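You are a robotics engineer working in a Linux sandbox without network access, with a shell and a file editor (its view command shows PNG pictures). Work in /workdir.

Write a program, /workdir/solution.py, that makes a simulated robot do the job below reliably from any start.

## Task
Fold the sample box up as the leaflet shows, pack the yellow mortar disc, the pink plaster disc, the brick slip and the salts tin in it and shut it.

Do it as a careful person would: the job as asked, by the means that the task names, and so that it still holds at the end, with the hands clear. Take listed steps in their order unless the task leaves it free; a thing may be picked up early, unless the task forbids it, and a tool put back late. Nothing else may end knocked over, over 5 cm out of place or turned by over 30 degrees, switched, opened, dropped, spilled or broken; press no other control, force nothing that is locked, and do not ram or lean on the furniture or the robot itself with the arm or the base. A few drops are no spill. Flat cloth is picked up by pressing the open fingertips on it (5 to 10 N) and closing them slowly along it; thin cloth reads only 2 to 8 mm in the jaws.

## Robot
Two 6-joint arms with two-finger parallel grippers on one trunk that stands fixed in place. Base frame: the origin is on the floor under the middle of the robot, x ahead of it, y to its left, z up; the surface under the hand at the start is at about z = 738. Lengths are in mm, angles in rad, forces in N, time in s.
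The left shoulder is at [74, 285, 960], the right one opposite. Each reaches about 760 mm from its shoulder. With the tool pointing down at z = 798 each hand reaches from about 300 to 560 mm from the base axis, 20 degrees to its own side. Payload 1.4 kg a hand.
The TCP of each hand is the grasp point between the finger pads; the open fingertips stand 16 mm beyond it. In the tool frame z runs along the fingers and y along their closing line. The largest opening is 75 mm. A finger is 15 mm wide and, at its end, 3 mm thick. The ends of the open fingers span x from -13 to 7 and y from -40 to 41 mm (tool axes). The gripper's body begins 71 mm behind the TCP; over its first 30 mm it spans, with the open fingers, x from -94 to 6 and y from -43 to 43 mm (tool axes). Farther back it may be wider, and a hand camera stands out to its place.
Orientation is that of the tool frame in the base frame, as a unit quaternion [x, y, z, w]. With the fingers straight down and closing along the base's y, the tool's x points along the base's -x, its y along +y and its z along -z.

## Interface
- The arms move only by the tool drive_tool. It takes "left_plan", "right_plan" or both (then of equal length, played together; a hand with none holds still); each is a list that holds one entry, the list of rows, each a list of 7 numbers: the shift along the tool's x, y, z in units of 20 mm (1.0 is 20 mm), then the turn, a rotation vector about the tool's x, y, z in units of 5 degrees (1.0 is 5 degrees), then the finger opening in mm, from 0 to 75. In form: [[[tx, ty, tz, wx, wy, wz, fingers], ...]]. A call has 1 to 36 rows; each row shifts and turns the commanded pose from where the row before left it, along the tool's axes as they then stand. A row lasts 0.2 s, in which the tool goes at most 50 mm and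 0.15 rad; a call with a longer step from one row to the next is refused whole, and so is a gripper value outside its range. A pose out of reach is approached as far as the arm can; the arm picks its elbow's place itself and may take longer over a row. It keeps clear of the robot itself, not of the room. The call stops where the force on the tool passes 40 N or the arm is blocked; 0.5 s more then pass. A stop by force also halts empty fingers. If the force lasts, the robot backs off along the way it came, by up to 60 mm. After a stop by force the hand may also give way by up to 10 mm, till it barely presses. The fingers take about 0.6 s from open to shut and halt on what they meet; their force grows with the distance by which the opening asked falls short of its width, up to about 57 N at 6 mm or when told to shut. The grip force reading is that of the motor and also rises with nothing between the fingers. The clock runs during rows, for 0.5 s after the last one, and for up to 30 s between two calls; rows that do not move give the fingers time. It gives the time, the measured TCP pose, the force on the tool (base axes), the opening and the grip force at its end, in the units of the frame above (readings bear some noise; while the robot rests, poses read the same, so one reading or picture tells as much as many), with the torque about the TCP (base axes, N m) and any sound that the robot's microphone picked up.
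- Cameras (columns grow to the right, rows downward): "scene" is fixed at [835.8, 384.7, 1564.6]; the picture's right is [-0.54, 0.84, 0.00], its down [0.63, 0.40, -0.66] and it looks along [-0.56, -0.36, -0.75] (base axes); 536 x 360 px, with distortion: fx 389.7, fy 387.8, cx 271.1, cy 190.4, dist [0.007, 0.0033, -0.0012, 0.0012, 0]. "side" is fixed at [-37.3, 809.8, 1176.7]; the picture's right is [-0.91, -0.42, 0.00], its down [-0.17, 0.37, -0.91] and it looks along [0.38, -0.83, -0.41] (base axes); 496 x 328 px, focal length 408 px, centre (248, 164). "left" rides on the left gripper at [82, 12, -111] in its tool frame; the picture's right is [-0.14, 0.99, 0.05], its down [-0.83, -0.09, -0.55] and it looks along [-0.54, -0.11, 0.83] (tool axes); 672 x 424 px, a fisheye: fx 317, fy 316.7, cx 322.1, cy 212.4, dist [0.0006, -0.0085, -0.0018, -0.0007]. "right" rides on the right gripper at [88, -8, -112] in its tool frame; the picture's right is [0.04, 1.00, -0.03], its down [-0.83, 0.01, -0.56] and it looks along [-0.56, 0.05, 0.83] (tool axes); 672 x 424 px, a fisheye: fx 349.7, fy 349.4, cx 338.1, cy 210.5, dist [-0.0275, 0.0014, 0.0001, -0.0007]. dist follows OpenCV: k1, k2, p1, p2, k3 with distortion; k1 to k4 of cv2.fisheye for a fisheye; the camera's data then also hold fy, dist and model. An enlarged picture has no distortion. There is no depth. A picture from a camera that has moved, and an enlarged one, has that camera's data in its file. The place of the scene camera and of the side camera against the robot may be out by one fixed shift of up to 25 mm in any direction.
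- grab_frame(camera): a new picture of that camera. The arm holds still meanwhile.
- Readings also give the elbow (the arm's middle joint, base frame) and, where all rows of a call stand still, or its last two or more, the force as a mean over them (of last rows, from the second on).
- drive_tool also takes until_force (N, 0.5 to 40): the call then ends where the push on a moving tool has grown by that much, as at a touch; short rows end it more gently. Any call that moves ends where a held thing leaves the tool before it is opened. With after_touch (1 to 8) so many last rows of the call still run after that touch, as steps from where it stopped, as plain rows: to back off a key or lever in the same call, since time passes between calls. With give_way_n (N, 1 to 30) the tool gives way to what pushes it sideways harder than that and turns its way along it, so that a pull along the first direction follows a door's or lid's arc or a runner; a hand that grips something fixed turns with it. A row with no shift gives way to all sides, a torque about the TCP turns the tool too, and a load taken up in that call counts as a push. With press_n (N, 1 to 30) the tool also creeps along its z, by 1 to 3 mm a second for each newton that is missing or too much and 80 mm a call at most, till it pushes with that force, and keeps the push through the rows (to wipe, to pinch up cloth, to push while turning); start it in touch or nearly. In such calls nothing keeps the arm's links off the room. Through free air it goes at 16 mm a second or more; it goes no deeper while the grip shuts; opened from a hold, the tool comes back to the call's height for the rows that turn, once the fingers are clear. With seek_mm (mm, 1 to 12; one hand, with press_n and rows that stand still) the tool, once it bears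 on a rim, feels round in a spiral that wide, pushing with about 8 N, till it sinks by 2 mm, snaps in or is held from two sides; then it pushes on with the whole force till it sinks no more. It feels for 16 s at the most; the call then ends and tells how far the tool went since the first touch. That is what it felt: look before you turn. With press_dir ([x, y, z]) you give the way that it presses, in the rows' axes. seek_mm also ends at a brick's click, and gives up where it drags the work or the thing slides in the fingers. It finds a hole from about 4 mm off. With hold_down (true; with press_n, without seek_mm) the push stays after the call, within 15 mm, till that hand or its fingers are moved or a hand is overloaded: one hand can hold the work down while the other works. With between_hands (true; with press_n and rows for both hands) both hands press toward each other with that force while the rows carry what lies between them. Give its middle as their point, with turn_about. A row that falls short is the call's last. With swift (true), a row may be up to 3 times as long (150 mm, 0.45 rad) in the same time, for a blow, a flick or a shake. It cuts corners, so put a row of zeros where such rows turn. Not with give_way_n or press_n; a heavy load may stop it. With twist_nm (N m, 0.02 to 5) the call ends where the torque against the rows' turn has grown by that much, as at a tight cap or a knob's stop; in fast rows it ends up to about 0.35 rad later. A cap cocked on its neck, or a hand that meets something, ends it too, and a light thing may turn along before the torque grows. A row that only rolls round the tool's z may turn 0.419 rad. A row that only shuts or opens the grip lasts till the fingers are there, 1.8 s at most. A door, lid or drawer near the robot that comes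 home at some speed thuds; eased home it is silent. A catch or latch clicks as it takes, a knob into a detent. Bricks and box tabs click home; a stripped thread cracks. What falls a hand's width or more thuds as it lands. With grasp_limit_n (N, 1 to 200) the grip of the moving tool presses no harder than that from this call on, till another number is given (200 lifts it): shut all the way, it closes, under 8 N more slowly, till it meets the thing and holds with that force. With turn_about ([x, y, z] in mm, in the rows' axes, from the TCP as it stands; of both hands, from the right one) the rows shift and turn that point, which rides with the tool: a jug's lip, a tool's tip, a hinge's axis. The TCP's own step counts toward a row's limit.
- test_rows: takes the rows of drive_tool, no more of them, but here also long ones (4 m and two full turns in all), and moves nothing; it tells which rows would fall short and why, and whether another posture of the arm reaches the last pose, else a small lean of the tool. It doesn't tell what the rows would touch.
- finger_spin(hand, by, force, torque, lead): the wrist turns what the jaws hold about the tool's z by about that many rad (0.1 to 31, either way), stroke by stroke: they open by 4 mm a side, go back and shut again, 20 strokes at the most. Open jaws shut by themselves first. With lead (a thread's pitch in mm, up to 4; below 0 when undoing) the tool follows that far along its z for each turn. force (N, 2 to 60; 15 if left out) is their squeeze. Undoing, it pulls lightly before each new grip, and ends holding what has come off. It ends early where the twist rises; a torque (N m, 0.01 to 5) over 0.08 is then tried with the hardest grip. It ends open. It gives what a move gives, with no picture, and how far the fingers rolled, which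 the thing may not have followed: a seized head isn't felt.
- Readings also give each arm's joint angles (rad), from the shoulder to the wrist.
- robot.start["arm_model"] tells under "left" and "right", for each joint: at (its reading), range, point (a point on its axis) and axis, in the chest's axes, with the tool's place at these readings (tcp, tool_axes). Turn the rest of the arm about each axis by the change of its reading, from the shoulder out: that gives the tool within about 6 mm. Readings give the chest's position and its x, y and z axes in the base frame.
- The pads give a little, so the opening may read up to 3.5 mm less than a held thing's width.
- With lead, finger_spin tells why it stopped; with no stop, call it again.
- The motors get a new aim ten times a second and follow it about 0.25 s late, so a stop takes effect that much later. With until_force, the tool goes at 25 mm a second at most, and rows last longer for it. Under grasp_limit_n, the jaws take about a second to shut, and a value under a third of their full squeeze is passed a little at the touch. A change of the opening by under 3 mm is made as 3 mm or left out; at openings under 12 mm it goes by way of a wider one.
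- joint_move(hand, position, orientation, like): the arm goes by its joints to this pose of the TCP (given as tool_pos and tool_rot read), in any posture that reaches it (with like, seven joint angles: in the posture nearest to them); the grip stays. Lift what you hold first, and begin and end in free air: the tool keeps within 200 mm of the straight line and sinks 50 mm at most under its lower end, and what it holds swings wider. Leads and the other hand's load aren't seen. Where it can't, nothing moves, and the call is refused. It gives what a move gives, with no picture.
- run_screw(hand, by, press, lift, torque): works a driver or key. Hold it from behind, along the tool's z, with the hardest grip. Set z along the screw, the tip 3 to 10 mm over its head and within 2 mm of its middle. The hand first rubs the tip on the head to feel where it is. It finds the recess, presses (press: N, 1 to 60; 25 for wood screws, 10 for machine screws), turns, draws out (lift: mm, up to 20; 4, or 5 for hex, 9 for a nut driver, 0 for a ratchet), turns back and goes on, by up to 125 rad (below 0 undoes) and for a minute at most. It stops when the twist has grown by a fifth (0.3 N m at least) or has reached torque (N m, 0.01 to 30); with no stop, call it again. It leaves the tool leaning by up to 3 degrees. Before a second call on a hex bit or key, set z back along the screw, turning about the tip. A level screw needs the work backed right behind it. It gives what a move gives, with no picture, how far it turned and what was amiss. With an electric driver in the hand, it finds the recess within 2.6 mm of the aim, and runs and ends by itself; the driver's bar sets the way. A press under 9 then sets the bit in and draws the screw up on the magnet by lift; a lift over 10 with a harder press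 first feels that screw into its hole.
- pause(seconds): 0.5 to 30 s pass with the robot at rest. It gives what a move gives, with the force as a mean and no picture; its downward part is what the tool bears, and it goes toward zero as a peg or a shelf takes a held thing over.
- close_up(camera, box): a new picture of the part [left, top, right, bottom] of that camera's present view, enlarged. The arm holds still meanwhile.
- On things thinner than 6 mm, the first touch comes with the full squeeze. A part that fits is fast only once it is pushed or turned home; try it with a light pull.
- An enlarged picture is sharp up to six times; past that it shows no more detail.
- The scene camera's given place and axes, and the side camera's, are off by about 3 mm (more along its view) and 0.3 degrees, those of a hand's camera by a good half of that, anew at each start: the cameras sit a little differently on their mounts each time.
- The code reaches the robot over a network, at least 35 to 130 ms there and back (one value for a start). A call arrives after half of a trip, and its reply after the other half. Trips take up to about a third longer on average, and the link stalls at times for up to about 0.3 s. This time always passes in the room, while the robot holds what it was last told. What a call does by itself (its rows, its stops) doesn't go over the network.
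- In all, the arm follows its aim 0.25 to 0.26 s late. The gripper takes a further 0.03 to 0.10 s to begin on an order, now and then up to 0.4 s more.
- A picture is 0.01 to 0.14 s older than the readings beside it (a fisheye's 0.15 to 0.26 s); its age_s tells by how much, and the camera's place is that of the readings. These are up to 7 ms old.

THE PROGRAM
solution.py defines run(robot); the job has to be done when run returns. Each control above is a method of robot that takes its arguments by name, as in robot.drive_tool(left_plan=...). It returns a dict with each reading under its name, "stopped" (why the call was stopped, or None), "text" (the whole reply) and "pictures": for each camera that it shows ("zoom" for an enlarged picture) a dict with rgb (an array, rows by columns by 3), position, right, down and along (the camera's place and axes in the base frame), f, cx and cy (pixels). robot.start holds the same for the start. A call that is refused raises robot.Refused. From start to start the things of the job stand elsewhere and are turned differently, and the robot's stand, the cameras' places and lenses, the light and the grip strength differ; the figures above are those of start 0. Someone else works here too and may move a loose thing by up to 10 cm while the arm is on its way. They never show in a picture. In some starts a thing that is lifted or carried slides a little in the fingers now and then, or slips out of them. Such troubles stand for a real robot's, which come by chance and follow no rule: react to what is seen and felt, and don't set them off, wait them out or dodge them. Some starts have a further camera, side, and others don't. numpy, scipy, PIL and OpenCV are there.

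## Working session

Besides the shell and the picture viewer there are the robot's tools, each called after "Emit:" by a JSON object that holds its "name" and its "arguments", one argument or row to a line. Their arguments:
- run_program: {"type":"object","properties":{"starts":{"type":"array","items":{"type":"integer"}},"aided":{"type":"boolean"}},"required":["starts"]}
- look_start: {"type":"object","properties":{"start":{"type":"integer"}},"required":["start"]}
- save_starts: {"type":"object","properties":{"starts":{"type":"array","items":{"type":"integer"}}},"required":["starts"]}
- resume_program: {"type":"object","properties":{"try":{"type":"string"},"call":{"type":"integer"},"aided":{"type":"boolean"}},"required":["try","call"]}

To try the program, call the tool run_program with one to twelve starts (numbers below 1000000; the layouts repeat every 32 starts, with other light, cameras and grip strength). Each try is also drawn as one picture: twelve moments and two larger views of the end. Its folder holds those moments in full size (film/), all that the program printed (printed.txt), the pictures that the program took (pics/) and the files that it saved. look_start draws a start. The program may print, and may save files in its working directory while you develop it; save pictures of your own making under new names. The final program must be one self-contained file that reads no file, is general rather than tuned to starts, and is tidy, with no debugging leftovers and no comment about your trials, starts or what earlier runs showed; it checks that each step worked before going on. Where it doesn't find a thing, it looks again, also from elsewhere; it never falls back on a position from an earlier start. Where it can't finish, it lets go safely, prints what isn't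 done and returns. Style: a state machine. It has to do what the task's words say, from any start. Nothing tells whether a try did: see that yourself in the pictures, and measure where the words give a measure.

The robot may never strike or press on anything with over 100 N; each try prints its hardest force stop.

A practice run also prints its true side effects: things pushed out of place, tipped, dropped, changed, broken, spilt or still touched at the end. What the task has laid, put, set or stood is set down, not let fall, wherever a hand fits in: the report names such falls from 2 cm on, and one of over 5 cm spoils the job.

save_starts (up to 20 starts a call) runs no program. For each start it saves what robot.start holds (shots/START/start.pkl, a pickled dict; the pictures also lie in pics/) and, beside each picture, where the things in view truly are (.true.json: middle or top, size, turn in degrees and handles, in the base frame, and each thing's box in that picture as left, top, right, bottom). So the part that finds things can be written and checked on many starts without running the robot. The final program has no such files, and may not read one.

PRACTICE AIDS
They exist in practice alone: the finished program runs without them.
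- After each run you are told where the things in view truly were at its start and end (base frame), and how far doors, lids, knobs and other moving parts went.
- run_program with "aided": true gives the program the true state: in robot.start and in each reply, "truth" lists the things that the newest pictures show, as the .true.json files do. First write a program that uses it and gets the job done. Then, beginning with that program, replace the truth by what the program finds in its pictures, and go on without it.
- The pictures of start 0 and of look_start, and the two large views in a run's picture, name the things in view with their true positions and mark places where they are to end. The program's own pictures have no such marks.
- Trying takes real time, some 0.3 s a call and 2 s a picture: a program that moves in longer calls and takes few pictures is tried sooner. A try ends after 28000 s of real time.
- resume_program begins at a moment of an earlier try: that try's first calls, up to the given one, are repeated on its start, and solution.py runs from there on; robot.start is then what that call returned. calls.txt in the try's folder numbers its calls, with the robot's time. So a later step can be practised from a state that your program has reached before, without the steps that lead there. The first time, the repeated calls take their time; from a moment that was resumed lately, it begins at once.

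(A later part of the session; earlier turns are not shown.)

```bash
cd /workdir && cat src/c_arms.py
```

```text
# --------------------------------------------------------------------------
# The arms' control
# --------------------------------------------------------------------------

Track = namedtuple("Track", "joints opening torque")
FRICTION = np.array([0.24, 0.1, 0.48, 0.36, 0.55, 0.42])
FRICTION_BY_LOAD = np.array([0, 0.075, 0, 0.25, 0, 0])
SERVO_GIVE = np.degrees(1 / np.array([80, 80, 80, 10, 10, 10]))
# Rows: the joints' zero, their flex and their play, then the poses of the arm's root and of its camera.
FLAW_MEAN = np.array([[0] * 6, [0.04] * 3 + [0.23] * 3, [0.14] * 6, [0, 0, 0, 0, -0.9, 0], [0] * 6])
FLAW_SPREAD = np.array([[1, 0.6, 0.6, 2.5, 2.5, 3], [0.02] * 3 + [0.1] * 3, [0.05] * 6,
                        [5, 4, 3, 0.15, 0.4, 0.1], [1.7, 1.7, 3, 0.17, 0.17, 0.17]])


def posture(motors, load, torque, lead):
    """What decides the true joint angles: the motors' angles, their load and the side on which the play lies."""
    weight = weight_torques(chain(np.eye(4), motors))
    return np.stack([motors, weight + load, np.tanh((weight + torque) / 0.1 + lead)], -2)


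class Arm:
    """One arm: what it was told, what its motors read and where it truly is."""

    def __init__(self, hand, reply):
        self.hand = hand
        self.calibrate(np.zeros(30))
        self.read(reply)
        self.opening = float(np.clip(self.gap, 0, 75))
        self.forget()
        self.adrift = False

    def calibrate(self, flaws):
        self.flaws = flaws
        self.zero, self.flex, self.play, root, mount = FLAW_MEAN + FLAW_SPREAD * flaws.reshape(5, 6)
        self.root, self.mount = ROOT[self.hand] @ rigid(root), rigid(mount)

    def read(self, reply):
        self.reading = reply[self.hand + "_joint angles"]
        T = chain(ROOT[self.hand], motor_angles(self.hand, self.reading))[6]
        T[:3, 3] = reply[self.hand + "_tool_pos"]
        self.motors = solve(ROOT[self.hand], T)[0]
        self.gap = reply[self.hand + "_opening"]

    def forget(self):
        """Take the present posture as the one commanded."""
        self.command = self.motors
        self.lead, self.torque, self.force = np.zeros(6), np.zeros(6), np.zeros(3)
        self.adrift = True
        self.aim = self.joints()

    def state(self):
        return posture(self.motors, (self.command - self.motors) / SERVO_GIVE, self.torque, self.lead)

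    def joints(self, state=None):
        motors, load, side = np.moveaxis(self.state() if state is None else state, -2, 0)
        return motors + self.zero - self.flex * load - self.play * side

    def pose(self, state=None):
        return chain(self.root, self.joints(state))[6]

    def commands(self, track):
        """Motor commands that make up for the flaws, lead each joint by its friction and yield the torques."""
        leads, lead = [], self.lead
        for step in np.diff(track.joints, axis=0, prepend=[self.aim]):
            lead = np.clip(lead + step / 0.12, -1, 1)
            leads.append(lead)
        weight = weight_torques(chain(self.root, track.joints))
        ahead = (FRICTION + FRICTION_BY_LOAD * abs(weight)) * leads + SERVO_GIVE * track.torque
        error = self.joints(posture(track.joints, ahead / SERVO_GIVE, track.torque, leads)) - track.joints
        return track.joints - error + ahead, leads

    def reach(self, T, torque=0.0):
        """Joint angles for true tool poses, and how many degrees motors and commands keep from their limits."""
        q, margin = solve(self.root, T)
        motors = q - self.zero
        return q, np.minimum(margin + 3, np.minimum(spare(motors), spare(motors + SERVO_GIVE * torque)) - 1)

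    def balls(self):
        return arm_balls(self.root, self.aim, self.opening)


class Rig:
    """Both arms and the calls that move them."""

    def __init__(self, robot):
        self.robot = robot
        self.arms = {hand: Arm(hand, robot.start) for hand in HANDS}
        self.heard = ""

    def call(self, name, **arguments):
        try:
            reply = getattr(self.robot, name)(**arguments)
        except self.robot.Refused as refusal:
            raise Trouble(f"{name} was refused: {refusal}")
        if "left_tool_pos" in reply:
            for arm in self.arms.values():
                arm.read(reply)
        self.heard += str(reply.get("heard", ""))
        return reply

    def play(self, tracks, loose=False, **options):
        """Drive the arms through tracks of equal length; if loose, the card may slip out of the fingers meanwhile."""
        told, leads, poses = {}, {}, {}
        parts = 1
        for hand, track in tracks.items():
            told[hand], leads[hand] = self.arms[hand].commands(track)
            if spare(told[hand]).min() < -1.5:
                raise Trouble(f"the {hand} arm would pass a joint limit")
            told[hand] = np.clip(told[hand], LOW + 0.2, HIGH - 0.2)
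            poses[hand] = chain(ROOT[hand], np.vstack([self.arms[hand].command, told[hand]]))[6]
            steps = inv(poses[hand][:-1]) @ poses[hand][1:]
            parts = np.maximum(parts, np.ceil(np.maximum(norm(steps[:, :3, 3], axis=1) / 46,
                                                         norm(turn_of(steps), axis=1) / 8.2))).astype(int)
        index = np.repeat(np.arange(len(parts)), parts)
        rows = {}
        for hand, P in poses.items():
            P = np.vstack([P[:1]] + [between(A, B, np.arange(1, n + 1) / n, (0, 0, 0)) for A, B, n in zip(P, P[1:], parts)])
            steps = inv(P[:-1]) @ P[1:]
            rows[hand] = np.c_[steps[:, :3, 3] / 20, turn_of(steps) / 5, tracks[hand].opening[index]]
        for first in range(0, len(index), 36):
            reply = self.call("drive_tool", **{hand + "_plan": [r[first:first + 36].tolist()] for hand, r in rows.items()},
                              **options)
            k = index[first:first + 36][-1]
            for hand, track in tracks.items():
                arm = self.arms[hand]
                arm.command, arm.lead = told[hand][k], leads[hand][k]
                arm.aim, arm.opening, arm.torque = (part[k] for part in track)
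            if reply["stopped"]:
                aims = {hand: (arm.aim, arm.opening, arm.torque) for hand, arm in self.arms.items()}
                for arm in self.arms.values():
                    arm.forget()
                if not (loose and "held thing left" in reply["stopped"]):
                    raise Trouble(reply["stopped"])
                self.play({hand: Track(*(np.array([part] * 3) for part in aim)) for hand, aim in aims.items()})
            for hand in tracks:
                if f"{hand} hand out of reach" in reply["text"]:
                    self.arms[hand].adrift = True
                    raise Trouble(f"the {hand} hand fell short of its way")

    def regain(self, hand):
        """After a stop the commanded pose isn't known exactly: command the present one anew."""
        arm = self.arms[hand]
        if arm.adrift:
            motors = np.clip(arm.motors, LOW + 1, HIGH - 1)
            T = chain(ROOT[hand], motors)[6]
            self.call("joint_move", hand=hand, position=T[:3, 3].tolist(), like=list(arm.reading),
                      orientation=Rotation.from_matrix(T[:3, :3]).as_quat().tolist())
            arm.forget()
            arm.command, arm.adrift = motors, False

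    def look(self, hands=HANDS):
        """Pictures from the hands' cameras, once the arms are at rest."""
        self.call("pause", seconds=0.5)
        return [View(self.call("grab_frame", camera=hand)["pictures"][hand], hand, self.arms) for hand in hands]
```

```bash
cd /workdir && cat src/d_vision.py src/e_things.py
```

```text
# --------------------------------------------------------------------------
# Pictures
# --------------------------------------------------------------------------

class View:
    """A picture from a hand's camera, with the state of the arm that took it."""

    def __init__(self, picture, hand, arms):
        self.arm, self.state = arms[hand], arms[hand].state()
        self.lens = {key: picture.get(key) for key in ("model", "dist", "f", "fy", "cx", "cy")}
        self.rgb = np.asarray(picture["rgb"])
        given = tr(*picture["position"])
        given[:3, :3] = np.transpose([picture["right"], picture["down"], picture["along"]])
        self.bracket = inv(chain(ROOT[hand], self.arm.motors)[6]) @ given
        self.blocked = np.zeros(self.rgb.shape[:2], np.uint8)
        for arm in arms.values():
            X, radii = arm_balls(arm.root, arm.joints(), arm.gap)
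            X = apply(inv(self.pose()), X)
            for point, pixel, radius in zip(X, self.project(X), 1.3 * radii + (2 if arm is self.arm else 8)):
                if point[2] > 0.3 * norm(point) and norm(point) > 2.5 * radius:
                    cv2.circle(self.blocked, tuple(int(u) for u in pixel), int(self.lens["f"] * radius / norm(point)), 1, -1)

    def pose(self):
        return self.arm.pose(self.state) @ self.bracket @ self.arm.mount

    def project(self, X):
        """The pixels of points that are given in the camera's frame."""
        lens, k = self.lens, self.lens["dist"]
        if lens["model"] == "fisheye":
            r = np.maximum(norm(X[..., :2], axis=-1, keepdims=True), 1e-9)
            angle = np.minimum(np.arctan2(r, X[..., 2:]), 1.4)
            u = X[..., :2] / r * angle * np.polyval([*k[::-1], 1], angle ** 2)
        else:
            u = np.clip(X[..., :2] / np.maximum(X[..., 2:], 1e-6), -2, 2)
            if k is not None:
                square = (u * u).sum(-1, keepdims=True)
                u = u * (np.polyval([k[4], k[1], k[0], 1], square) + 2 * u @ [[k[3]], [k[2]]]) + square * (k[3], k[2])
        return u * (lens["f"], lens["fy"] or lens["f"]) + (lens["cx"], lens["cy"])

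    def shows(self, X):
        """Which points of the camera's frame lie in the picture and not behind an arm."""
        u = self.project(X)
        inner = np.clip(u, 4, np.array(self.blocked.shape[::-1]) - 5)
        return ((u == inner).all(-1) & (X[..., 2] > 0.55 * norm(X, axis=-1))
                & (self.blocked[inner[..., 1].astype(int), inner[..., 0].astype(int)] == 0))

    def colours(self, pixels, blur=0.7):
        """The logarithms of red, green and blue at a two-dimensional array of pixels."""
        image = np.log(cv2.GaussianBlur(self.rgb.astype(np.float32), (0, 0), blur) + 8)
        return cv2.remap(image, pixels.astype(np.float32), None, cv2.INTER_LINEAR, borderMode=cv2.BORDER_REPLICATE)

    def plan(self, grid, blur=0.7):
        """The colours at a grid of points of the base frame, and which of them are in view."""
        X = apply(inv(self.pose()), grid)
        return self.colours(self.project(X), blur), self.shows(X)

    def across(self, X, outward, normal):
        """For edge points in the camera's frame: pixels, outward normals, and shifts along those for each mm."""
        u = self.project(X)
        slope = (self.project(X[:, None] + 0.1 * np.eye(3)) - u[:, None]) / 0.1
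        n = np.einsum("ij,ijk->ik", np.cross(normal, outward), slope)[:, ::-1] * (1, -1)
        n /= norm(n, axis=1)[:, None] + 1e-9
        n *= np.where(np.einsum("ij,ijk,ik->i", outward, slope, n) < 0, -1, 1)[:, None]
        return u, n, np.einsum("ijk,ik->ij", slope, n)


def level_grid(xs, ys, z):
    return np.stack(np.broadcast_arrays(np.asarray(xs, float)[:, None], np.asarray(ys, float), z), -1)


def peak(score, axis_values):
    """For each row, the place and the height of its highest value, between the samples."""
    rows, k = np.arange(len(score)), np.clip(score.argmax(1), 1, score.shape[1] - 2)
    before, top, after = score[rows, k - 1], score[rows, k], score[rows, k + 1]
    share = np.clip(0.5 * (before - after) / np.minimum(before - 2 * top + after, -1e-6), -1, 1)
    return axis_values[k] + share * (axis_values[1] - axis_values[0]), top


def robust_step(J, wanted, x, width):
    """The change of x (unit prior) that makes J @ change come near to most of the wanted shifts."""
    step = np.zeros(len(x))
    for _ in range(8):
        weighed = J.T / (width ** 2 + (J @ step - wanted) ** 2) / 6
        step = np.linalg.solve(weighed @ J + np.eye(len(x)), weighed @ wanted - x)
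    return step


# --------------------------------------------------------------------------
# Finding the flat blank, and the arms' flaws from it
# --------------------------------------------------------------------------

TABLE_HEIGHT = 740.0
USUAL_SIZE = np.array([193, 184, 53, 9, 2.5])


def whiteness(view, grid):
    """From 1 where the picture shows white card to -1 where it shows something darker; 0 out of view."""
    colours, seen = view.plan(grid, 1.0)
    white = np.log(np.percentile(view.rgb[..., 2], 96) + 8)
    return (np.clip((colours[..., 2] - white + 0.42) / 0.15, -1, 1) * seen).astype(np.float32)


def spot_blank(views, sizes, yaws, z=TABLE_HEIGHT, cell=5):
    """The flat blank that best matches the white parts of the pictures, among the given sizes and yaws."""
    grid = level_grid(np.arange(0, 900, cell), np.arange(-600, 850, cell), z)
    white = sum(whiteness(view, grid) for view in views)
    best, found, half = -np.inf, None, 500 // cell
    for size in sizes:
        box = Box(size, None)
        for yaw in yaws:
            shape = np.zeros((2 * half + 1,) * 2, np.float32)
            for p in box.panels.values():
                corners = (p.outline @ rz(yaw)[:2, :2].T / cell + half)[:, ::-1]
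                cv2.fillPoly(shape, [np.round(corners).astype(np.int32)], 1)
            score = cv2.filter2D(white, -1, shape - 0.9 * cv2.GaussianBlur(shape, (0, 0), 30 / cell),
                                 borderType=cv2.BORDER_CONSTANT)
            if score.max() > best:
                best, found = score.max(), (size, tr(*grid.reshape(-1, 3)[score.argmax()]) @ rz(yaw))
    return Box(*found)


def white_edges(view, X, outward, normal, reach):
    """How far from the given edge points white card ends, where that is seen, and pixels for each mm."""
    u, n, gain = view.across(X, outward, normal)
    steps = np.arange(-reach - 2, reach + 2.1, 0.5)
    blue = np.exp(view.colours(u[:, None] + steps[:, None] * n[:, None])[..., 2])
    blue /= np.percentile(view.rgb[..., 2], 96) + 8
    drop = (blue[:, 2:-6] - blue[:, 6:-2]) * (blue[:, :-8] > 0.5)
    shift, height = peak(drop * np.exp(-0.3 * (steps[4:-4] / reach) ** 2), steps[4:-4])
    return shift, height > 0.1, gain


def adjust(box, arms, views, reaches):
    """Fit the arms' flaws and the blank's size and place to the pictures; gives the share of edge that fits."""
    start = box.pose

    def edges(x):
        for arm, flaws in zip(arms.values(), (x[:30], x[30:60])):
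            arm.calibrate(flaws)
        box.resize(USUAL_SIZE + x[60:65] * (15, 15, 4, 2, 2))
        box.pose = start @ tr(*x[65:68] * (50, 50, 8)) @ rz(10 * x[68])
        X, outward, normal = box.rims()
        T = np.array([inv(view.pose()) @ box.pose for view in views])[:, None]
        return apply(T, X + HALF * normal), apply(T, outward) - T[..., :3, 3], apply(T, normal) - T[..., :3, 3]

    x = np.r_[np.concatenate([arm.flaws for arm in arms.values()]), (box.size - USUAL_SIZE) / (15, 15, 4, 2, 2), 0, 0, 0, 0]
    X = edges(x)[0]
    slopes = np.stack([(edges(x + 0.01 * unit)[0] - X) / 0.01 for unit in np.eye(len(x))], -1)
    for reach in reaches:
        J, wanted, in_view = [], [], 0
        for view, slope, X, outward, normal in zip(views, slopes, *edges(x)):
            shift, found, gain = white_edges(view, X, outward, normal, reach)
            found &= view.shows(X)
            in_view += view.shows(X).sum()
            J.append(np.einsum("ij,ijk->ik", gain[found], slope[found]))
            wanted.append(shift[found])
        J, wanted = np.vstack(J), np.concatenate(wanted)
        step = robust_step(J, wanted, x, max(0.7, reach / 4))
        x = x + step
    edges(x)
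    return (abs(J @ step - wanted) < 1.2).sum() / max(in_view, 200)


# --------------------------------------------------------------------------
# The table and the samples on it
# --------------------------------------------------------------------------

def tint(colours):
    """Red and blue against green, from logarithms: the same in light and in shade."""
    return colours[..., ::2] - colours[..., 1:2]


def slopes(colours, seen):
    """The gradient of each colour as a complex number; zero beside what isn't seen."""
    down, right = np.gradient(colours, axis=(0, 1))
    return (down + 1j * right) * cv2.erode(seen.astype(np.uint8), np.ones((3, 3)))[..., None]


class Table:
    """The table's near and right edges, and what stands on it behind the blank."""
    CELL, TALL = 5, 290
    XS, YS = np.arange(100, 950, CELL), np.arange(-750, 800, CELL)

    def __init__(self, views, box):
        self.z = box.pose[2, 3] - HALF
        grid = level_grid(self.XS, self.YS, self.z)
        from_card = box.distance(apply(inv(box.pose), grid))
        looks = bare = brightening = 0
        for hand in HANDS:
            plans = [view.plan(grid, 1.5) for view in views if view.arm.hand == hand]
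            top = np.median(np.vstack([colours[seen & (abs(from_card - 60) < 45)] for colours, seen in plans]), 0)
            for colours, seen in plans:
                looks = looks + seen
                bare = bare + (seen & (norm(tint(colours - top), axis=-1) < 0.11) & (colours[..., 2] < top[2] + 0.3)
                               | seen & ((colours - top) @ (1, 0, -1) > 0))
                slope = slopes(colours, seen & (from_card > 10)).mean(-1)
                brightening = brightening + slope * abs(slope) / (abs(slope) ** 2 + 0.05 ** 2)
        self.edges = self.find_edges(grid[..., :2], brightening)
        strange = (bare < 0.3 * looks + 0.1) & (from_card > 8) & (self.inside(grid) > 60) & (grid[..., 0] > 420)
        strange = cv2.morphologyEx(cv2.medianBlur(strange.astype(np.uint8), 5), cv2.MORPH_CLOSE, np.ones((3, 3)))
        core = cv2.morphologyEx(strange, cv2.MORPH_OPEN, cv2.getStructuringElement(cv2.MORPH_ELLIPSE, (21, 21)))
        standing = strange & (cv2.distanceTransform(1 - core, cv2.DIST_L2, 5) < 7)
        self.free = self.CELL * np.minimum(cv2.distanceTransform(1 - standing, cv2.DIST_L2, 5), 200)

    @staticmethod
    def find_edges(places, brightening):
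        """The two lines at right angles across which it gets brighter most: rows of inward normal and offset."""
        best, edges = -np.inf, None
        for yaw in np.arange(-25, 25.1, 0.5):
            normals, total, offsets = rz(yaw)[:2, :2].T, 0, []
            for normal, part in zip(normals, (places[..., 0] < 450, places[..., 1] < -150)):
                votes, bounds = np.histogram(places[part] @ normal, 400, (-1000, 1000),
                                             weights=(brightening[part] / complex(*normal)).real)
                votes = votes[1:] + votes[:-1]
                total += votes.max()
                offsets.append(bounds[votes.argmax() + 1])
            if total > best:
                best, edges = total, np.c_[normals, offsets]
        return edges

    def inside(self, X):
        """How far points lie within the table's edges."""
        return (X[..., :2] @ self.edges[:, :2].T - self.edges[:, 2]).min(-1)

    def room(self, X):
        """How far points are from what stands on the table."""
        cells = (X[..., :2] - (self.XS[0], self.YS[0])) / self.CELL
        beside = map_coordinates(self.free, np.moveaxis(cells, -1, 0), order=1, mode="nearest")
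        return np.hypot(beside, np.maximum(X[..., 2] - self.z - self.TALL, 0))


BRICK = "brick slip"
TINTS = {"yellow mortar disc": (0.15, -0.5), "pink plaster disc": (0.25, -0.05), BRICK: (0.58, -0.3), "salts tin": (0, 0)}
SAMPLE_HEIGHT = 18.5


class Sample(namedtuple("Sample", "pose half radius")):
    """A flat block with rounded corners; its pose lies in the middle of its top."""

    def distance(self, X):
        Y = apply(inv(self.pose), X)
        beside = block_distance(Y[..., :2], -self.half, self.half) - self.radius
        return np.where(Y[..., 2] > 0, np.hypot(np.maximum(beside, 0), Y[..., 2]), beside)

    def outline(self):
        """Points round the top, from its middle, and the normals there, as complex numbers."""
        if self.radius:
            normals = np.exp(2j * np.pi * np.arange(48) / 48)
            return self.radius * normals, normals
        normals = np.repeat([1, 1j, -1, -1j], 12)
        points = normals * (1 + 1j * np.tile(np.linspace(-0.9, 0.9, 12), 4))
        turn = complex(*self.pose[:2, 0])
        return turn * (points.real * self.half[0] + 1j * points.imag * self.half[1]), turn * normals

    def foot(self):
        """Points round the bottom, in the base frame."""
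        points = self.outline()[0]
        return self.pose[:3, 3] + np.c_[points.real, points.imag, np.full(len(points), -SAMPLE_HEIGHT)]


def find_samples(views, names, low, high, table, cell=1.6):
    """Those of the named samples that the pictures show on the table between two corners."""
    grid = level_grid(np.arange(low[0] - 50, high[0] + 50, cell), np.arange(low[1] - 50, high[1] + 50, cell),
                      table.z + SAMPLE_HEIGHT)
    weights, hue, grain = 1e-3, 0, 0
    for view in views:
        colours, seen = view.plan(grid, 1.0)
        weight = seen * (300 / norm(grid - view.pose()[:3, 3], axis=-1)) ** 3
        square = (slopes(colours, seen) ** 2).mean(-1)
        weights, hue = weights + weight, hue + weight[..., None] * (tint(colours) - view.arm.white)
        grain = grain + weight * square / (abs(square) + (0.015 * cell) ** 2)
    hue, grain = hue / weights[..., None], (grain / weights).ravel()
    within = np.pad(np.ones(np.array(grid.shape[:2]) - 2 * int(50 / cell), bool), int(50 / cell))
    within &= (table.inside(grid) > 0) & (table.room(grid) > 10)
    found = {}
    for name in names:
        if name == BRICK:
            shapes = [Sample(rz(yaw), k * np.array([32.5, 22.5]), 0) for yaw in range(0, 180, 4) for k in (0.93, 1, 1.07)]
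            alike = np.clip((hue[..., 0] - 0.3) / 0.12, 0, 1)
        else:
            shapes = [Sample(np.eye(4), np.zeros(2), radius) for radius in (22.5, 24, 25.5, 27)]
            alike = np.exp(-(((hue - TINTS[name]) / (0.14, 0.24)) ** 2).sum(-1) ** 2)
        alike = cv2.blur(alike * (weights > 0.01), (int(28 / cell),) * 2)
        cells = np.flatnonzero((alike > 0.4) & within)
        best = 0.48
        for shape in shapes if len(cells) else []:
            points, normals = shape.outline()
            shifts = (np.round(points.real / cell) * grid.shape[1] + np.round(points.imag / cell)).astype(int)
            score = sum((grain[cells + shift] / normal ** 2).real for shift, normal in zip(shifts, normals))
            score *= np.sqrt(alike.flat[cells]) / len(points)
            if score.max() > best:
                best = score.max()
                found[name] = shape._replace(pose=tr(*grid.reshape(-1, 3)[cells[score.argmax()]]) @ shape.pose)
    return found
```

```bash
cd /workdir && cat src/f_bench.py src/h_watch.py
```

```text
# --------------------------------------------------------------------------
# Moving among the things
# --------------------------------------------------------------------------

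Way = namedtuple("Way", "pose opening force", defaults=(None, (0, 0, 0)))


def rest_pose(hand, outward=0.0):
    return ROOT[hand] @ rz(SIDE[hand] * outward) @ at((230, 0, 0), tool(0))


class Bench(Rig):
    """The arms, together with what is known of the things around them."""

    def __init__(self, robot):
        super().__init__(robot)
        self.box = None
        self.table = None
        self.samples = {}
        self.random = np.random.default_rng(0)

    def leeway(self, X, radii):
        """The gap between balls and what no step may touch: the trunk and what stands on the table."""
        gap = np.minimum(*(block_distance(X, low, high) for low, high in TRUNK))
        if self.table:
            gap = np.minimum(gap, self.table.room(X))
        return (gap - radii).min(-1)

    def distance(self, X, skip=()):
        """How far points are from the card and from the samples."""
        gaps = [sample.distance(X) for sample in self.samples.values()]
        return np.min(gaps + [self.box.distance(apply(inv(self.box.pose), X), skip=skip)], 0)

    def clearance(self, hand, q, opening, alone=False, fingers=0):
        """The gap between an arm, in each of the given postures, and everything else.

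        The other arm may be left out, and the fingers may come so much nearer to what they reach down to.
        """
        X, radii = arm_balls(self.arms[hand].root, q, opening)
        gap = X[..., 2] - TABLE_HEIGHT - 60
        if self.box:
            gap = np.minimum(X[..., 2] - self.table.z + fingers * (np.arange(len(radii)) < FINGER_BALLS),
                             self.distance(X, self.box.flat() if fingers else ()))
        gap = np.minimum((gap - radii).min(-1), self.leeway(X, radii))
        return gap if alone else np.minimum(gap, ball_gap((X, radii), self.arms[OTHER[hand]].balls()) - 3)

    def is_packed(self, name):
        """Whether a sample lies between the box's walls."""
        if name not in self.samples or "front" not in self.box.walls():
            return False
        return (abs(apply(inv(self.box.pose), self.samples[name].pose[:3, 3])[:2]) < (self.box.a, self.box.b - 15)).all()

    def place_box(self, pose):
        """Note a new place of the box, and so of what lies in it."""
        for name in filter(self.is_packed, TINTS):
            self.samples[name] = self.samples[name]._replace(pose=pose @ inv(self.box.pose) @ self.samples[name].pose)
        self.box.pose = pose

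    @contextmanager
    def without(self, name):
        """For a while, a sample doesn't count as being in the way."""
        sample = self.samples.pop(name)
        try:
            yield
        finally:
            self.samples[name] = sample

    def route(self, hand, goal, opening):
        """Postures that lead clear of everything from the present one to the goal."""
        arm = self.arms[hand]

        def gap(q):
            return np.min([self.clearance(hand, q, o) for o in {arm.opening, opening}], 0)

        def tips(q):
            return apply(chain(arm.root, q)[6], TIP)

        def needed(q):
            away = norm(tips(q)[:, None] - tips(ends), axis=-1) + abs(q[:, None] - ends).max(-1)
            return np.minimum(14, (end_gaps - 2 + 0.08 * away).min(1))

        def steps(a, b):
            return np.linspace(a, b, int((abs(b - a) / (4, 3, 3, 6, 6, 8)).max()) + 2)[1:]

        ends = np.array([arm.aim, goal])
        end_gaps, nodes, known = gap(ends), ends, {}
        for spread in (0, 8, 15, 25, 40):
            if spread:
                raised = [tr(0, 0, z) @ T for T in chain(arm.root, ends)[6] for z in (4 * spread, 6 * spread)]
                more = solve(arm.root, np.array(raised + [rest_pose(hand)]))[0]
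                mixed = self.random.dirichlet([0.3] * len(more), 50) @ more + self.random.normal(0, spread, (50, 6))
                more = np.clip(np.vstack([more, mixed]), LOW + 8, HIGH - 8)
                nodes = np.vstack([nodes, more[gap(more) > needed(more)]])
            cost = norm((nodes[:, None] - nodes) * (2, 2, 2, 1, 1, 0.5), axis=-1) + 5
            for _ in range(80):
                before = dijkstra(cost, indices=1, return_predecessors=True)[1]
                if before[0] < 0:
                    break
                legs, i = [], 0
                while i != 1:
                    legs.append((i, before[i]))
                    i = before[i]
                for i, j in legs:
                    if (i, j) not in known:
                        q = steps(nodes[i], nodes[j])
                        known[i, j] = (gap(q) > needed(q)).all()
                    if not known[i, j]:
                        cost[i, j] = cost[j, i] = np.inf
                if all(known[leg] for leg in legs):
                    return np.vstack([steps(nodes[i], nodes[j]) for i, j in legs])
        raise Trouble(f"the {hand} hand finds no clear way")

    def travel(self, hand, pose, opening=None):
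        """Go through free air to a pose of the base frame."""
        arm = self.arms[hand]
        opening = arm.opening if opening is None else opening
        self.regain(hand)
        goal, margin = arm.reach(pose)
        if margin < -1:
            raise Trouble(f"the {hand} hand can't reach its place")
        joints = self.route(hand, goal, opening)
        self.play({hand: Track(joints, np.full(len(joints), opening), np.zeros_like(joints))})

    def torque(self, hand, q, force, point=TIP):
        frames = chain(self.arms[hand].root, q)
        return (levers(frames, apply(frames[6], point)) @ force[..., None])[..., 0]

    def move(self, ways, step=20, rows=1, hold=0, point=TIP, **options):
        """Lead a point of each tool straight through ways of the box frame, by steps of at most so many mm."""
        last = {hand: Way(self.aimed(hand), self.arms[hand].opening, self.arms[hand].force) for hand in ways}
        paths = {hand: [] for hand in ways}
        for k in range(max(map(len, ways.values()))):
            goals = {hand: ways[hand][min(k, len(ways[hand]) - 1)] for hand in ways}
            count = rows
            for hand, goal in goals.items():
                change = inv(last[hand].pose) @ goal.pose
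                count = max(count, norm(change[:3, 3]) / step, norm(turn_of(change)) / min(6, step / 2),
                            norm(np.subtract(goal.force, last[hand].force)) / 4)
            shares = np.linspace(0, 1, int(count + 0.9) + 1)[1:]
            for hand, goal in goals.items():
                goal = goal._replace(opening=last[hand].opening) if goal.opening is None else goal
                paths[hand] += [Way(T, goal.opening, t * np.array(goal.force) + (1 - t) * np.array(last[hand].force))
                                for T, t in zip(between(last[hand].pose, goal.pose, shares, point), shares)]
                last[hand] = goal
        tracks = {}
        for hand, path in paths.items():
            poses, openings, forces = map(np.array, zip(*path, *path[-1:] * hold))
            joints, margin = solve(self.arms[hand].root, self.box.pose @ poses)
            if margin.min() < -6:
                raise Trouble(f"the {hand} hand can't follow its way")
            tracks[hand] = Track(joints, openings, self.torque(hand, joints, forces @ self.box.pose[:3, :3].T, point))
            self.arms[hand].force = forces[-1]
        self.play(tracks, **options)

    def rise(self, hand):
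        """Take the force off and lift the fingers straight up, above the walls or as far as the arm reaches."""
        here = self.aimed(hand)
        top = max(self.box.H + 25, apply(here, TIP)[2] + 40)
        poses = between(here, raised(here, top), np.linspace(0, 1, 5))
        margins = self.arms[hand].reach(self.box.pose @ poses)[1]
        self.move({hand: [Way(here)] + [Way(T) for T, margin in zip(poses[1:], margins[1:]) if margin > -1]})

    def let_go(self, hand):
        """Give up whatever a hand presses or holds, and lift it."""
        arm = self.arms[hand]
        if self.box:
            opening = min(75, arm.gap + 15) if arm.gap > arm.opening + 1 else arm.opening
            with suppress(Trouble):
                self.move({hand: [Way(inv(self.box.pose) @ arm.pose(), opening)]}, hold=2, grasp_limit_n=200)
                self.rise(hand)

    def aimed(self, hand):
        """The pose in the box frame that a hand was last sent to."""
        return inv(self.box.pose) @ chain(self.arms[hand].root, self.arms[hand].aim)[6]

    def where(self, hand, point=TIP):
        """Where in the box frame a point of the tool has got to."""
        return apply(inv(self.box.pose) @ self.arms[hand].pose(), point)


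# --------------------------------------------------------------------------
# Keeping the things in view
# --------------------------------------------------------------------------

# x, y, z, azimuth, tilt and roll of the left hand; the right hand mirrors it.
SURVEY_POSES = ((300, 250, 980, 0, 0, 0), (330, 230, 1000, -5, 28, 0), (330, 230, 980, 0, 10, -80),
                (330, 230, 980, 0, 10, 80), (240, 140, 950, -20, -8, 0))


class Watcher(Planner):
    """Finds the things, and finds them again after each step."""

    def park(self):
        for hand in sorted(HANDS, key=lambda hand: -SIDE[hand] * self.arms[hand].pose()[1, 3]):
            self.travel(hand, rest_pose(hand))

    def arrive(self, ways):
        """Bring hands to ways of the base frame; a hand that is in the way goes to rest first."""
        def gap(hand):
            arm, way = self.arms[hand], ways[hand]
            return ball_gap(arm_balls(arm.root, arm.reach(way.pose)[0], way.opening), self.arms[OTHER[hand]].balls())

        order = sorted(ways, key=gap, reverse=True)
        if gap(order[0]) < 40:
            self.travel(OTHER[order[0]], rest_pose(OTHER[order[0]]))
        for hand in order:
            self.travel(hand, ways[hand].pose, ways[hand].opening)

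    def look_round(self):
        self.park()
        views = []
        for x, y, z, azimuth, tilt, roll in SURVEY_POSES:
            for hand, s in SIDE.items():
                self.travel(hand, at((x, s * y, z), tool(s * azimuth, tilt, s * roll)), 75)
            views += self.look()
        return views

    def look_closely(self, hand, count=7):
        """Pictures of the flat blank's edges from near by, in postures as unlike each other as can be."""
        arm, uniform = self.arms[hand], self.random.uniform
        self.travel(OTHER[hand], rest_pose(OTHER[hand]))
        spots = apply(self.box.pose, 0.9 * self.random.choice(self.box.rims()[0], 400) + (0, 0, 65))
        poses = at(spots, tool(uniform(-90, 30, 400) * SIDE[hand], uniform(-15, 35, 400), uniform(-90, 90, 400)))
        q, margin = arm.reach(poses)
        unlike = np.where((margin > 6) & (self.clearance(hand, q, 75.0) > 35), 1000 + margin, 0)
        views = []
        for _ in range(min(count, (unlike > 0).sum())):
            k = unlike.argmax()
            self.travel(hand, poses[k], 75)
            views += self.look([hand])
            unlike = np.minimum(unlike, norm((q - q[k]) * (2, 2, 2, 1, 2, 0.5), axis=1))
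        return views

    def fit_blank(self, box, views, reaches):
        share = adjust(box, self.arms, views, reaches)
        for arm in self.arms.values():
            if share < 0.55:
                arm.calibrate(np.zeros(30))
            arm.aim = arm.joints()
        if share < 0.55:
            raise Trouble("the flat box isn't found")
        card = apply(box.pose, level_grid(np.linspace(-box.a, box.a, 20), np.linspace(-box.b, box.L, 40), HALF))
        for arm in self.arms.values():
            plans = [view.plan(card) for view in views if view.arm is arm]
            arm.white = np.median(tint(np.vstack([colours[seen] for colours, seen in plans])), 0)
        self.box, self.table = box, Table(views, box)

    def find_all(self):
        """Find the flat blank, the table and the samples, and learn the arms' flaws on the way."""
        self.box = None
        views = self.look_round()
        box = spot_blank(views, [USUAL_SIZE * k for k in (0.93, 1, 1.07)], range(-90, 91, 4))
        self.fit_blank(box, views, (40, 40, 30, 30, 20, 20, 12, 12, 8, 5, 3, 3))
        self.samples = self.samples_in(views, TINTS, (430, -150), (330, 480))
        for hand in HANDS:
            views += self.look_closely(hand)
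        self.fit_blank(box, views, (16, 12, 8, 5, 3, 3))

    def samples_in(self, views, names, middle, reach):
        middle = np.asarray(middle)[:2]
        return find_samples(views, names, middle - reach, middle + reach, self.table)

    def vantage(self, hand, target, distance=210, azimuth=0):
        """A pose from which a hand's camera looks down on a point of the base frame."""
        azimuths, tilts, scales = (v.ravel() for v in np.meshgrid(range(-75, 76, 15), range(-20, 51, 10), (1, 0.8, 1.2)))
        poses = at(target, tool(azimuths, tilts), (0, 0, 0))
        poses[:, :3, 3] -= distance * scales[:, None] * poses[:, :3, 2]
        q, margin = self.arms[hand].reach(poses)
        worth = (np.minimum(np.minimum(margin, (self.clearance(hand, q, 75.0, alone=True) - 20) / 3), AMPLE)
                 - abs(azimuths - azimuth) / 60 - abs(tilts + 10) / 20 - 4 * abs(scales - 1))
        return Way(poses[worth.argmax()], 75)

    def observe(self, names=(), reach=20):
        """Look at the box with both hands: where it lies, and how far the named panels are folded."""
        for azimuth in (0, 40):
            box = self.box
            ys = {"left": max(170, apply(box.frame("lid", {}), (0, box.f + 40, 0))[1]), "right": -50}
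            self.arrive({hand: self.vantage(hand, apply(box.pose, (0, y, 0)), azimuth=-SIDE[hand] * azimuth)
                         for hand, y in ys.items()})
            views = self.look()
            if self.track(views, names, reach) or self.track(views, names, 120):
                return
        raise Trouble("the box isn't found")

    def glance(self):
        """Make sure, from where the hands are, that the box still lies where it was seen."""
        before = self.box.pose
        found = self.track(self.look(), (), 10)
        if not found or norm(apply(before, (0, 80, 0)) - apply(self.box.pose, (0, 80, 0))) > 7:
            raise Trouble("the box isn't where it was")

    def seek(self, name):
        """Find a sample that isn't where it was."""
        if name in self.samples:
            place = self.samples[name].pose[:3, 3]
            hand = "left" if place[1] > 100 else "right"
            self.arrive({hand: self.vantage(hand, place, 240)})
            found = self.samples_in(self.look([hand]), [name], place, 140)
            if found:
                return self.samples.update(found)
        found = self.samples_in(self.look_round(), [name], (430, -150), (330, 480))
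        if not found:
            raise Trouble(f"the {name} isn't found")
        self.samples.update(found)
```

```bash
cd /workdir && cat src/g_plans.py
```

```text
# --------------------------------------------------------------------------
# The ways in which each step can be done
# --------------------------------------------------------------------------

Pick = namedtuple("Pick", "worth hand how first sweep")
Plan = namedtuple("Plan", "worth pose work hold")
AMPLE = 5.0
PRESS = 26.0


class Choices:
    """Ways for a hand to do one thing. Each entry holds a cost, its settings and its key ways in the box frame.

    The hand may touch the named panels, and has to keep clear of the others also at the given changes of their angles.
    """

    def __init__(self, hand, entries, touches=(), changes=()):
        self.hand, self.touches, self.changes = hand, touches, changes
        costs, self.hows, ways = zip(*entries)
        self.costs = np.array(costs)
        self.poses, self.openings, self.forces = (
            np.array([[way[k] for way in entry] for entry in ways], float) for k in range(3))


def down(force):
    return np.array([0.0, 0.0, -force])


def finger(side, opening):
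    """The tip of one finger's inner face, in the tool frame."""
    return (0.0, side * opening / 2, 16.0)


def raised(pose, height):
    return tr(0, 0, height - apply(pose, TIP)[2]) @ pose


def standing_on(spot, turn):
    """The pose in which the shut fingers just stand on the flat card."""
    return at((*spot, HALF + 7 * abs(turn[2, 0])), turn)


def press_turns(hand):
    s = -SIDE[hand]
    return [(tilt / 40 + abs(roll) / 120, tool(s * azimuth, tilt, s * roll))
            for azimuth in (0, 30, 60, 90) for tilt in (15, 30, 42) for roll in (-45, 0, 45)]


def presses(hand, spots, changes=()):
    """Holding the card down at one of the spots, each given with its cost."""
    poses = [(cost + extra, standing_on(spot, turn)) for cost, spot in spots for extra, turn in press_turns(hand)]
    return Choices(hand, [(cost, T, [Way(raised(T, 70), 0), Way(T, 0, down(PRESS))]) for cost, T in poses], (), changes)


def pinches(hand, poses, box, walls):
    """Holding a standing wall between the fingers."""
    return Choices(hand, [(cost, T, [Way(raised(T, box.H + 20), 50), Way(T, 40)]) for cost, T in poses], walls)


class Flange:
    """A hand that straddles a panel, its inner finger beside the crease and its outer finger at the cut edge."""

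    def __init__(self, box, name, along, side, lean):
        panel = box.panels[name]
        outline = apply(inv(panel.crease), np.pad(panel.outline, ((0, 0), (0, 1))))
        rim = outline[outline[:, 0] < outline[:, 0].min() + 1]
        self.width = -rim[0, 0] - (3 if name == "inner" else 0)
        self.inset = 10 if name == "inner" else min(11, (75 - self.width) / 2)
        self.span = self.width + self.inset
        self.wide = min(75, self.span + 9)
        self.crease = panel.crease @ tr(0, rim[:, 1].mean() + along)
        self.side, self.turn, self.hook = side, rx(lean) @ tool(-90 * side), finger(-side, 75)

    def straddle(self, opening, tilt, z=HALF):
        return self.crease @ at((self.inset, 0, z), ry(tilt) @ self.turn, finger(self.side, opening))

    def hook_at(self, place, force=(0, 0, 0)):
        return Way(self.crease @ at(place, self.turn, self.hook), 75, self.crease[:3, :3] @ force)

    def push(self, angle, force=0.0):
        return self.hook_at(apply(ry(angle), (12 - self.width, 0, -HALF)), apply(ry(angle), (0, 0, force)))

    def pinch_ways(self):
        return [Way(self.straddle(self.wide, -2.5, 65), self.wide), Way(self.straddle(self.wide, -2.5), 75, down(26)),
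                Way(self.straddle(self.span, 35), self.span, down(26))]

    def fold_ways(self):
        return self.pinch_ways() + [self.hook_at((-self.width - 8, 0, 0)), self.push(90, 5), self.push(172, 18)]


def flange_step(box, name):
    """For each hand: its ways to fold a side or a wing, and the other hand's ways to hold the card meanwhile."""
    sx = np.sign(box.panels[name].outline[0, 0])
    if name.startswith("side"):
        ys = [(cost, s * (box.b - inset)) for s in (-1, 1) for cost, inset in ((0.5, 13), (0, 28))]
    else:
        ys = [(0.5, box.f + 13), (0, box.f + 28)]
    spots = [(cost + abs(x + 10) / 80, (sx * x, y)) for x in (-45, -10, 15) for cost, y in ys]
    flanges = [(abs(lean) / 16 + abs(along) / 50, Flange(box, name, along, side, lean))
               for along in (-18, 0, 18) for side in (-1, 1) for lean in (-24, -12, 0, 12, 24)]
    return [(Choices(hand, [(cost, flange, flange.fold_ways()) for cost, flange in flanges], box.family(name)),
             presses(OTHER[hand], spots, [{name: angle} for angle in (90, 130, 170)])) for hand in HANDS]


class Ear:
    """Shut fingers that sweep an ear of a standing side round its crease."""

    def __init__(self, box, name, turn):
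        self.box, self.name, self.turn = box, name, turn
        self.spot = np.sign(box.panels[name].outline[0]) * (box.a + box.H - 24, box.b + 33)

    def push(self, angle, force=0.0, gap=0.0):
        panel = self.box.panels[self.name]
        T = self.box.frame(self.name, {panel.parent: 90, self.name: angle})
        balls = hand_balls(0.0)[:FINGER_BALLS]
        X = apply(inv(T) @ at(apply(T, (*self.spot, 0)), self.turn), balls[:, :3])
        over = block_distance(X[:, :2], panel.outline.min(0), panel.outline.max(0)) < balls[:, 3]
        depth = (X[over, 2] + balls[over, 3]).max() + HALF + gap
        return Way(at(apply(T, (*self.spot, -depth)), self.turn), 0, T[:3, 2] * force)

    def ways(self):
        ways = [self.push(angle, force) for angle, force in ((-55, 0), (30, 0), (100, 2), (165, 3))]
        return [Way(raised(ways[0].pose, self.box.H + 20), 0)] + ways


def ear_step(box, name):
    sx, sy = np.sign(box.panels[name].outline[0])
    hand = "left" if sy > 0 else "right"
    ears = [(abs(azimuth - 50) / 40 + abs(tilt - 15) / 25 + abs(roll + 20) / 60,
             Ear(box, name, tool(-sy * azimuth, tilt, -sy * roll)))
            for azimuth in (10, 30, 50, 70) for tilt in (10, 22, 34) for roll in (-50, -20, 10)]
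    holds = [(abs(y - 35) / 50 + tilt / 50, at((sx * box.a, -sy * y, box.H - 28), tool(90 * sy, tilt)))
             for y in (15, 35, 55) for tilt in (10, 20, 30, 38, 45)]
    return [(Choices(hand, [(cost, ear, ear.ways()) for cost, ear in ears], [name]),
             pinches(OTHER[hand], holds, box, box.family(box.panels[name].parent)))]


class Front:
    """A hand that raises the front wall and rolls the inner wall over the ears."""

    def __init__(self, box, tilt):
        self.box, self.turn, self.flange = box, tool(0, tilt), Flange(box, "inner", 0, 1, -tilt)
        self.opening = box.H - 12
        self.pusher = finger(1, self.opening + 3)

    def place(self, out, up):
        """A place given in wall heights before the front crease and above it."""
        return 0, -self.box.b - out * self.box.H, up * self.box.H

    def hook_at(self, place, force=(0, 0, 0)):
        return Way(at(place, rx(10) @ self.turn, self.flange.hook), 75, force)

    def lift(self, wall, roll):
        T = self.box.frame("inner", {"front": wall, "top": roll / 2, "inner": roll / 2})
        return self.hook_at(apply(T, (0, 1 - self.box.end, -HALF)) + down(7), (0, 4 if wall < 20 else 2, 1))

    def push_at(self, place, lean=20, force=(0, 0, 0)):
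        return Way(at(place, rx(lean) @ self.turn, self.pusher), self.opening, force)

    def roll(self, angle):
        return self.push_at(apply(tr(0, 3.5 - self.box.b, self.box.H) @ rx(-angle), (0, 0, self.box.H - 20)))

    def astride(self, opening, z, force=0.0):
        return Way(at((0, max(opening, 12) / 2 - self.box.b - HALF, z), self.turn), opening, down(force))

    def ways(self):
        return self.flange.pinch_ways() + [self.lift(65, 25), self.push_at(self.place(2.2, 0.8)), self.roll(0),
                                           self.roll(90), self.astride(0, 15, 33)]


def front_step(box):
    fronts = [(abs(tilt - 10) / 10, Front(box, tilt)) for tilt in (0, 10, 20)]
    spots = [(y / 100, (x, y)) for x in (-30, 0, 30) for y in (45, box.b - 15)]
    return [(Choices("right", [(cost, front, front.ways()) for cost, front in fronts],
                     box.family("front") + ["front earL", "front earR"]), presses("left", spots))]


class Lid:
    """The left hand at the lid: it pinches the flap, or it pushes with shut fingers."""
    FLANK = (0.0, -5.0, -4.0)

    def __init__(self, box, tilt, x=0.0, highest=85.0):
        self.box, self.turn, self.x, self.highest = box, tool(0, tilt), x, highest
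        self.flange = Flange(box, "flap", x, -1, min(tilt, 20))

    def pinch(self, back, flap, distance=24, force=0.0):
        T = self.box.frame("flap", {"back": back, "lid": 0, "flap": flap})
        return Way(at(apply(T, (self.x, self.box.L + distance, 0)), rx(max(38, back + flap) - 90) @ self.turn), 0,
                   apply(rx(back), (0, force, 0)))

    def approach(self, z):
        return Way(raised(self.pinch(0, 0, self.box.w + 25).pose, z), 25)

    def swing(self, back):
        return self.pinch(back, 34 - back / 3, force=1.5)

    def carry(self, back):
        edge = apply(self.box.frame("lid", {"back": back, "lid": 0}), (self.x, self.box.L, -HALF))
        return Way(at(edge, rx(-45) @ self.turn, self.FLANK), 0)

    def push(self, back, lid, share, force=(0, 0, 0)):
        spot = (self.x, self.box.f + share * (self.box.L - self.box.f), -4)
        return Way(at(apply(self.box.frame("lid", {"back": back, "lid": lid}), spot), rx(-45) @ self.turn), 0, force)

    def behind(self, z):
        return Way(at((self.x, self.box.L + 50, z), rx(-45) @ self.turn), 0)

    def crease_ways(self):
        return self.flange.pinch_ways() + [self.approach(60), self.approach(14), self.swing(45), self.swing(self.highest), self.pinch(0, 120)]

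    def shut_ways(self):
        return [self.behind(110), self.behind(12), self.carry(40), self.carry(70), self.push(92, 0, 0.3),
                self.push(92, 20, 0.65), self.push(92, 60, 0.65), self.push(92, 90, 0.65, down(12))]


def back_step(box):
    lids = [(abs(tilt - 10) / 25 + abs(x) / 30 + (85 - highest) / 15, Lid(box, tilt, x, highest))
            for tilt in (0, 10, 20, 30) for x in (-20, 0) for highest in (85, 70)]
    spots = [(abs(y - 40) / 60, (x, y)) for x in (-25, 0, 25) for y in (10, 40)]
    return [(Choices("left", [(cost, lid, lid.crease_ways()) for cost, lid in lids], box.family("back")),
             presses("right", spots))]


def stop_at(box, y, z, force=(0, 0, 0)):
    """The right hand's shut fingers before the front wall, placed from the middle of its top."""
    return Way(at((0, y - box.b, box.H + z), rx(35) @ tool(0, 10)), 0, force)


def shut_step(box):
    lids = [(abs(tilt - 10) / 15, Lid(box, tilt)) for tilt in (0, 10, 20, 30)]
    holds = [(abs(tilt - 38) / 20, at((36 - box.a, 3 - box.b, box.H - 22), tool(0, tilt))) for tilt in (20, 30, 38)]
    stops = [stop_at(box, -60, -14), stop_at(box, -45, 45)]
    return [(Choices("left", [(cost, lid, lid.shut_ways()) for cost, lid in lids], box.family("back")),
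             Choices("right", [(cost, T, [Way(raised(T, box.H + 20), 50), Way(T, 30)] + stops) for cost, T in holds],
                     box.family("front") + box.family("sideL")))]


def drag_step(box, shift):
    """One hand takes the box along by the shift, by a wall or else by pressing on its floor; the other keeps away."""
    step = []
    for hand, s in SIDE.items():
        holds = []
        for wall in box.walls():
            for along, tilt, azimuth in product((-45, 0, 45), (0, 18, 34), (0, 180)):
                place = at((0.5 + 3 * (wall == "front"), along, box.H - 28), tool(azimuth - 90, tilt))
                holds.append((abs(along) / 90 + tilt / 40, box.panels[wall].crease @ place, 45, 0))
        holds = holds or [(abs(x) / 100 + abs(y - 60) / 100 + abs(tilt) / 20, standing_on((x, y), tool(-s * azimuth, tilt)), 0, 15)
                          for x, y, azimuth, tilt in product((-50, 0, 50), (-50, 0, 60), (0, 45, 90), (-15, 0, 15, 30))]
        ways = [(cost, T, [Way(move @ P, opening, down(force * (P is T))) for move in (np.eye(4), shift)
                           for P in (raised(T, box.H + 20), T)]) for cost, T, opening, force in holds]
        rests = [(azimuth / 30, None, [Way(inv(box.pose) @ rest_pose(OTHER[hand], azimuth), 75)]) for azimuth in (0, 25)]
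        step.append((Choices(hand, ways, [name for wall in box.walls() for name in box.family(wall)]), Choices(OTHER[hand], rests)))
    return step


class Planner(Bench):
    """Chooses how a step is done, and where the box has to lie for it."""

    def footing(self, choices, pose):
        """How far the fingertips that come down keep within the table's edges."""
        tips = choices.openings[..., None, None] * [[0, 0.5, 0], [0, -0.5, 0]] + TIP
        tips = apply(choices.poses[:, :, None], tips)
        depth = self.table.inside(apply(pose[..., None, None, None, :, :], tips))
        return np.where(tips[..., 2] < 12, depth, np.inf).min((-1, -2))

    def fit(self, choices, ways=None, samples=()):
        """How far the hand keeps from the table, from the standing card that it may not touch and from samples."""
        balls = hand_balls(choices.openings[:, :ways])
        X, radii = apply(choices.poses[:, :ways, None], balls[..., :3]), balls[..., 3]
        gap = X[..., 2] + np.where(np.arange(X.shape[-2]) < FINGER_BALLS, 100, 0)
        for changed in ({}, *choices.changes):
            gap = np.minimum(gap, self.box.distance(X, changed, [*choices.touches, *self.box.flat(changed)]))
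        for sample in samples:
            gap = np.minimum(gap, sample.distance(apply(self.box.pose, X)))
        return (gap - radii).min((-1, -2))

    def rate(self, choices, pose, fit):
        """The choices that can be carried out with the box at the pose, the best first."""
        arm = self.arms[choices.hand]
        q, margin = arm.reach(pose @ choices.poses)
        worth = np.min([margin.min(1), (self.footing(choices, pose) - 6) / 2, fit], 0)
        kept = np.flatnonzero(worth > 0)
        if not len(kept):
            return []
        q, openings = q[kept], choices.openings[kept]
        torque = self.torque(choices.hand, q, choices.forces[kept] @ pose[:3, :3].T)
        X, radii = arm_balls(arm.root, q, openings)
        told = arm_balls(arm.root, q + SERVO_GIVE * torque, openings)[0][:, choices.forces.any((0, 2))]
        sweep = np.concatenate([X, told], 1).reshape(len(kept), -1, 3)
        radii = np.resize(radii, sweep.shape[1])
        worth = np.min([worth[kept], arm.reach(pose @ choices.poses[kept], torque)[1].min(1),
                        (self.leeway(sweep, radii) - 12) / 3], 0)
        picks = [Pick(w, choices.hand, choices.hows[k], Way(choices.poses[k, 0], choices.openings[k, 0]), (X, radii))
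                 for w, k, X in zip(np.minimum(worth, AMPLE) - choices.costs[kept], kept, sweep)]
        return sorted((pick for pick, w in zip(picks, worth) if w > 0), key=lambda pick: -pick.worth)

    def plan_at(self, step, fits, pose):
        """The best plan for a step with the box at the pose, or None."""
        best = Plan(-np.inf, pose, None, None)
        for (working, holding), (work_fit, hold_fit) in zip(step, fits):
            works = self.rate(working, pose, work_fit)[:8]
            holds = self.rate(holding, pose, hold_fit) if works else []
            for work in works:
                near = KDTree(work.sweep[0])
                for hold in holds:
                    worth = work.worth + hold.worth - AMPLE
                    if worth <= best.worth:
                        break
                    distance, k = near.query(hold.sweep[0], 6)
                    gap = (distance - work.sweep[1][k] - hold.sweep[1][:, None]).min()
                    worth -= max(0, 30 - gap) / 4
                    if gap > 8 and worth > best.worth:
                        best = Plan(worth, pose, work, hold)
        return best if best.work else None

    def ease(self, poses):
        """How far a box at each pose keeps from sliding off the table and from what stands on it."""
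        box = self.box
        rim = apply(poses[:, None], box.rims()[0][::3])
        floor = apply(poses[:, None], np.pad(box.panels["floor"].outline, ((0, 0), (0, 1))))
        lid = apply(poses, (0, (box.f + box.L) / 2, 0))
        return np.min([self.table.room(rim).min(1) - 12, self.table.inside(floor).min(1) + 25,
                       self.table.inside(lid) - 15], 0)

    def fits(self, step, ways=None):
        packed = [sample for name, sample in self.samples.items() if self.is_packed(name)]
        return [[self.fit(choices, ways, packed) for choices in pair] for pair in step]

    def handiest(self, names, make_step):
        """Of the named panels, the one that is best folded where the box lies."""
        plans = [self.plan_at(step, self.fits(step), self.box.pose) for step in (make_step(self.box, name) for name in names)]
        return names[np.argmax([plan.worth if plan else -99 for plan in plans])]

    def plan(self, step, content=False):
        """The best plan for a step: where the box lies, if that will do, else at a better place nearby."""
        fits = self.fits(step)
        best = self.plan_at(step, fits, self.box.pose)
        if best and (content or best.worth > 0.5):
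            return best
        yaws = range(-30, 31, 10) if self.box.walls() else [yaw_of(self.box.pose)]
        poses = np.array([tr(x, y, self.box.pose[2, 3]) @ rz(yaw)
                          for x, y, yaw in product(range(295, 560, 15), range(-175, 230, 25), yaws)])
        poses = poses[self.ease(poses) > 12]
        shift = inv(self.box.pose) @ poses
        front = apply(poses, (0, self.box.rims()[0][:, 1].min(), 0))
        cost = (1 + norm(shift[:, :2, 3], axis=1) / 150 + abs(turn_of(shift)[:, 2]) / 50 + abs(turn_of(poses)[:, 2]) / 50
                + np.maximum(0, 150 - front[:, :2] @ self.table.edges[1, :2] + self.table.edges[1, 2]) / 15)

        def hope(choices, poses):
            margin = self.arms[choices.hand].reach(poses[:, None, None] @ choices.poses)[1].min(-1)
            parts = apply(choices.poses[:, :, None], [(-44, 0, -90), (-44, 0, -200), (70, 0, -110), (0, 0, -10)])
            room = self.table.room(apply(poses[:, None, None, None], parts)).min((-1, -2))
            worth = np.min([margin - 3, (self.footing(choices, poses) - 14) / 2, (room - 65) / 3], 0)
            return np.where(worth > -1, np.minimum(worth, AMPLE) - choices.costs, -99).max(1)

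        hopes = np.full(len(poses), -99.0)
        for working, holding in step:
            worth = hope(working, poses) - cost
            likely = np.argsort(-worth)[:250]
            hopes[likely] = np.maximum(hopes[likely], worth[likely] + hope(holding, poses[likely]) - AMPLE)
        for _ in range(60):
            k = hopes.argmax()
            if hopes[k] <= (best.worth if best else -50):
                break
            plan = self.plan_at(step, fits, poses[k])
            if plan and (not best or min(hopes[k], plan.worth - cost[k]) > best.worth):
                best = plan._replace(worth=min(hopes[k], plan.worth - cost[k]))
            hopes -= 0.3 * (norm(apply(poses, (0, 80, 0)) - apply(poses[k], (0, 80, 0)), axis=1) < 30)
            hopes[k] = -99
        if not best:
            raise Trouble("the hands can't do this step anywhere on the table")
        return best
```

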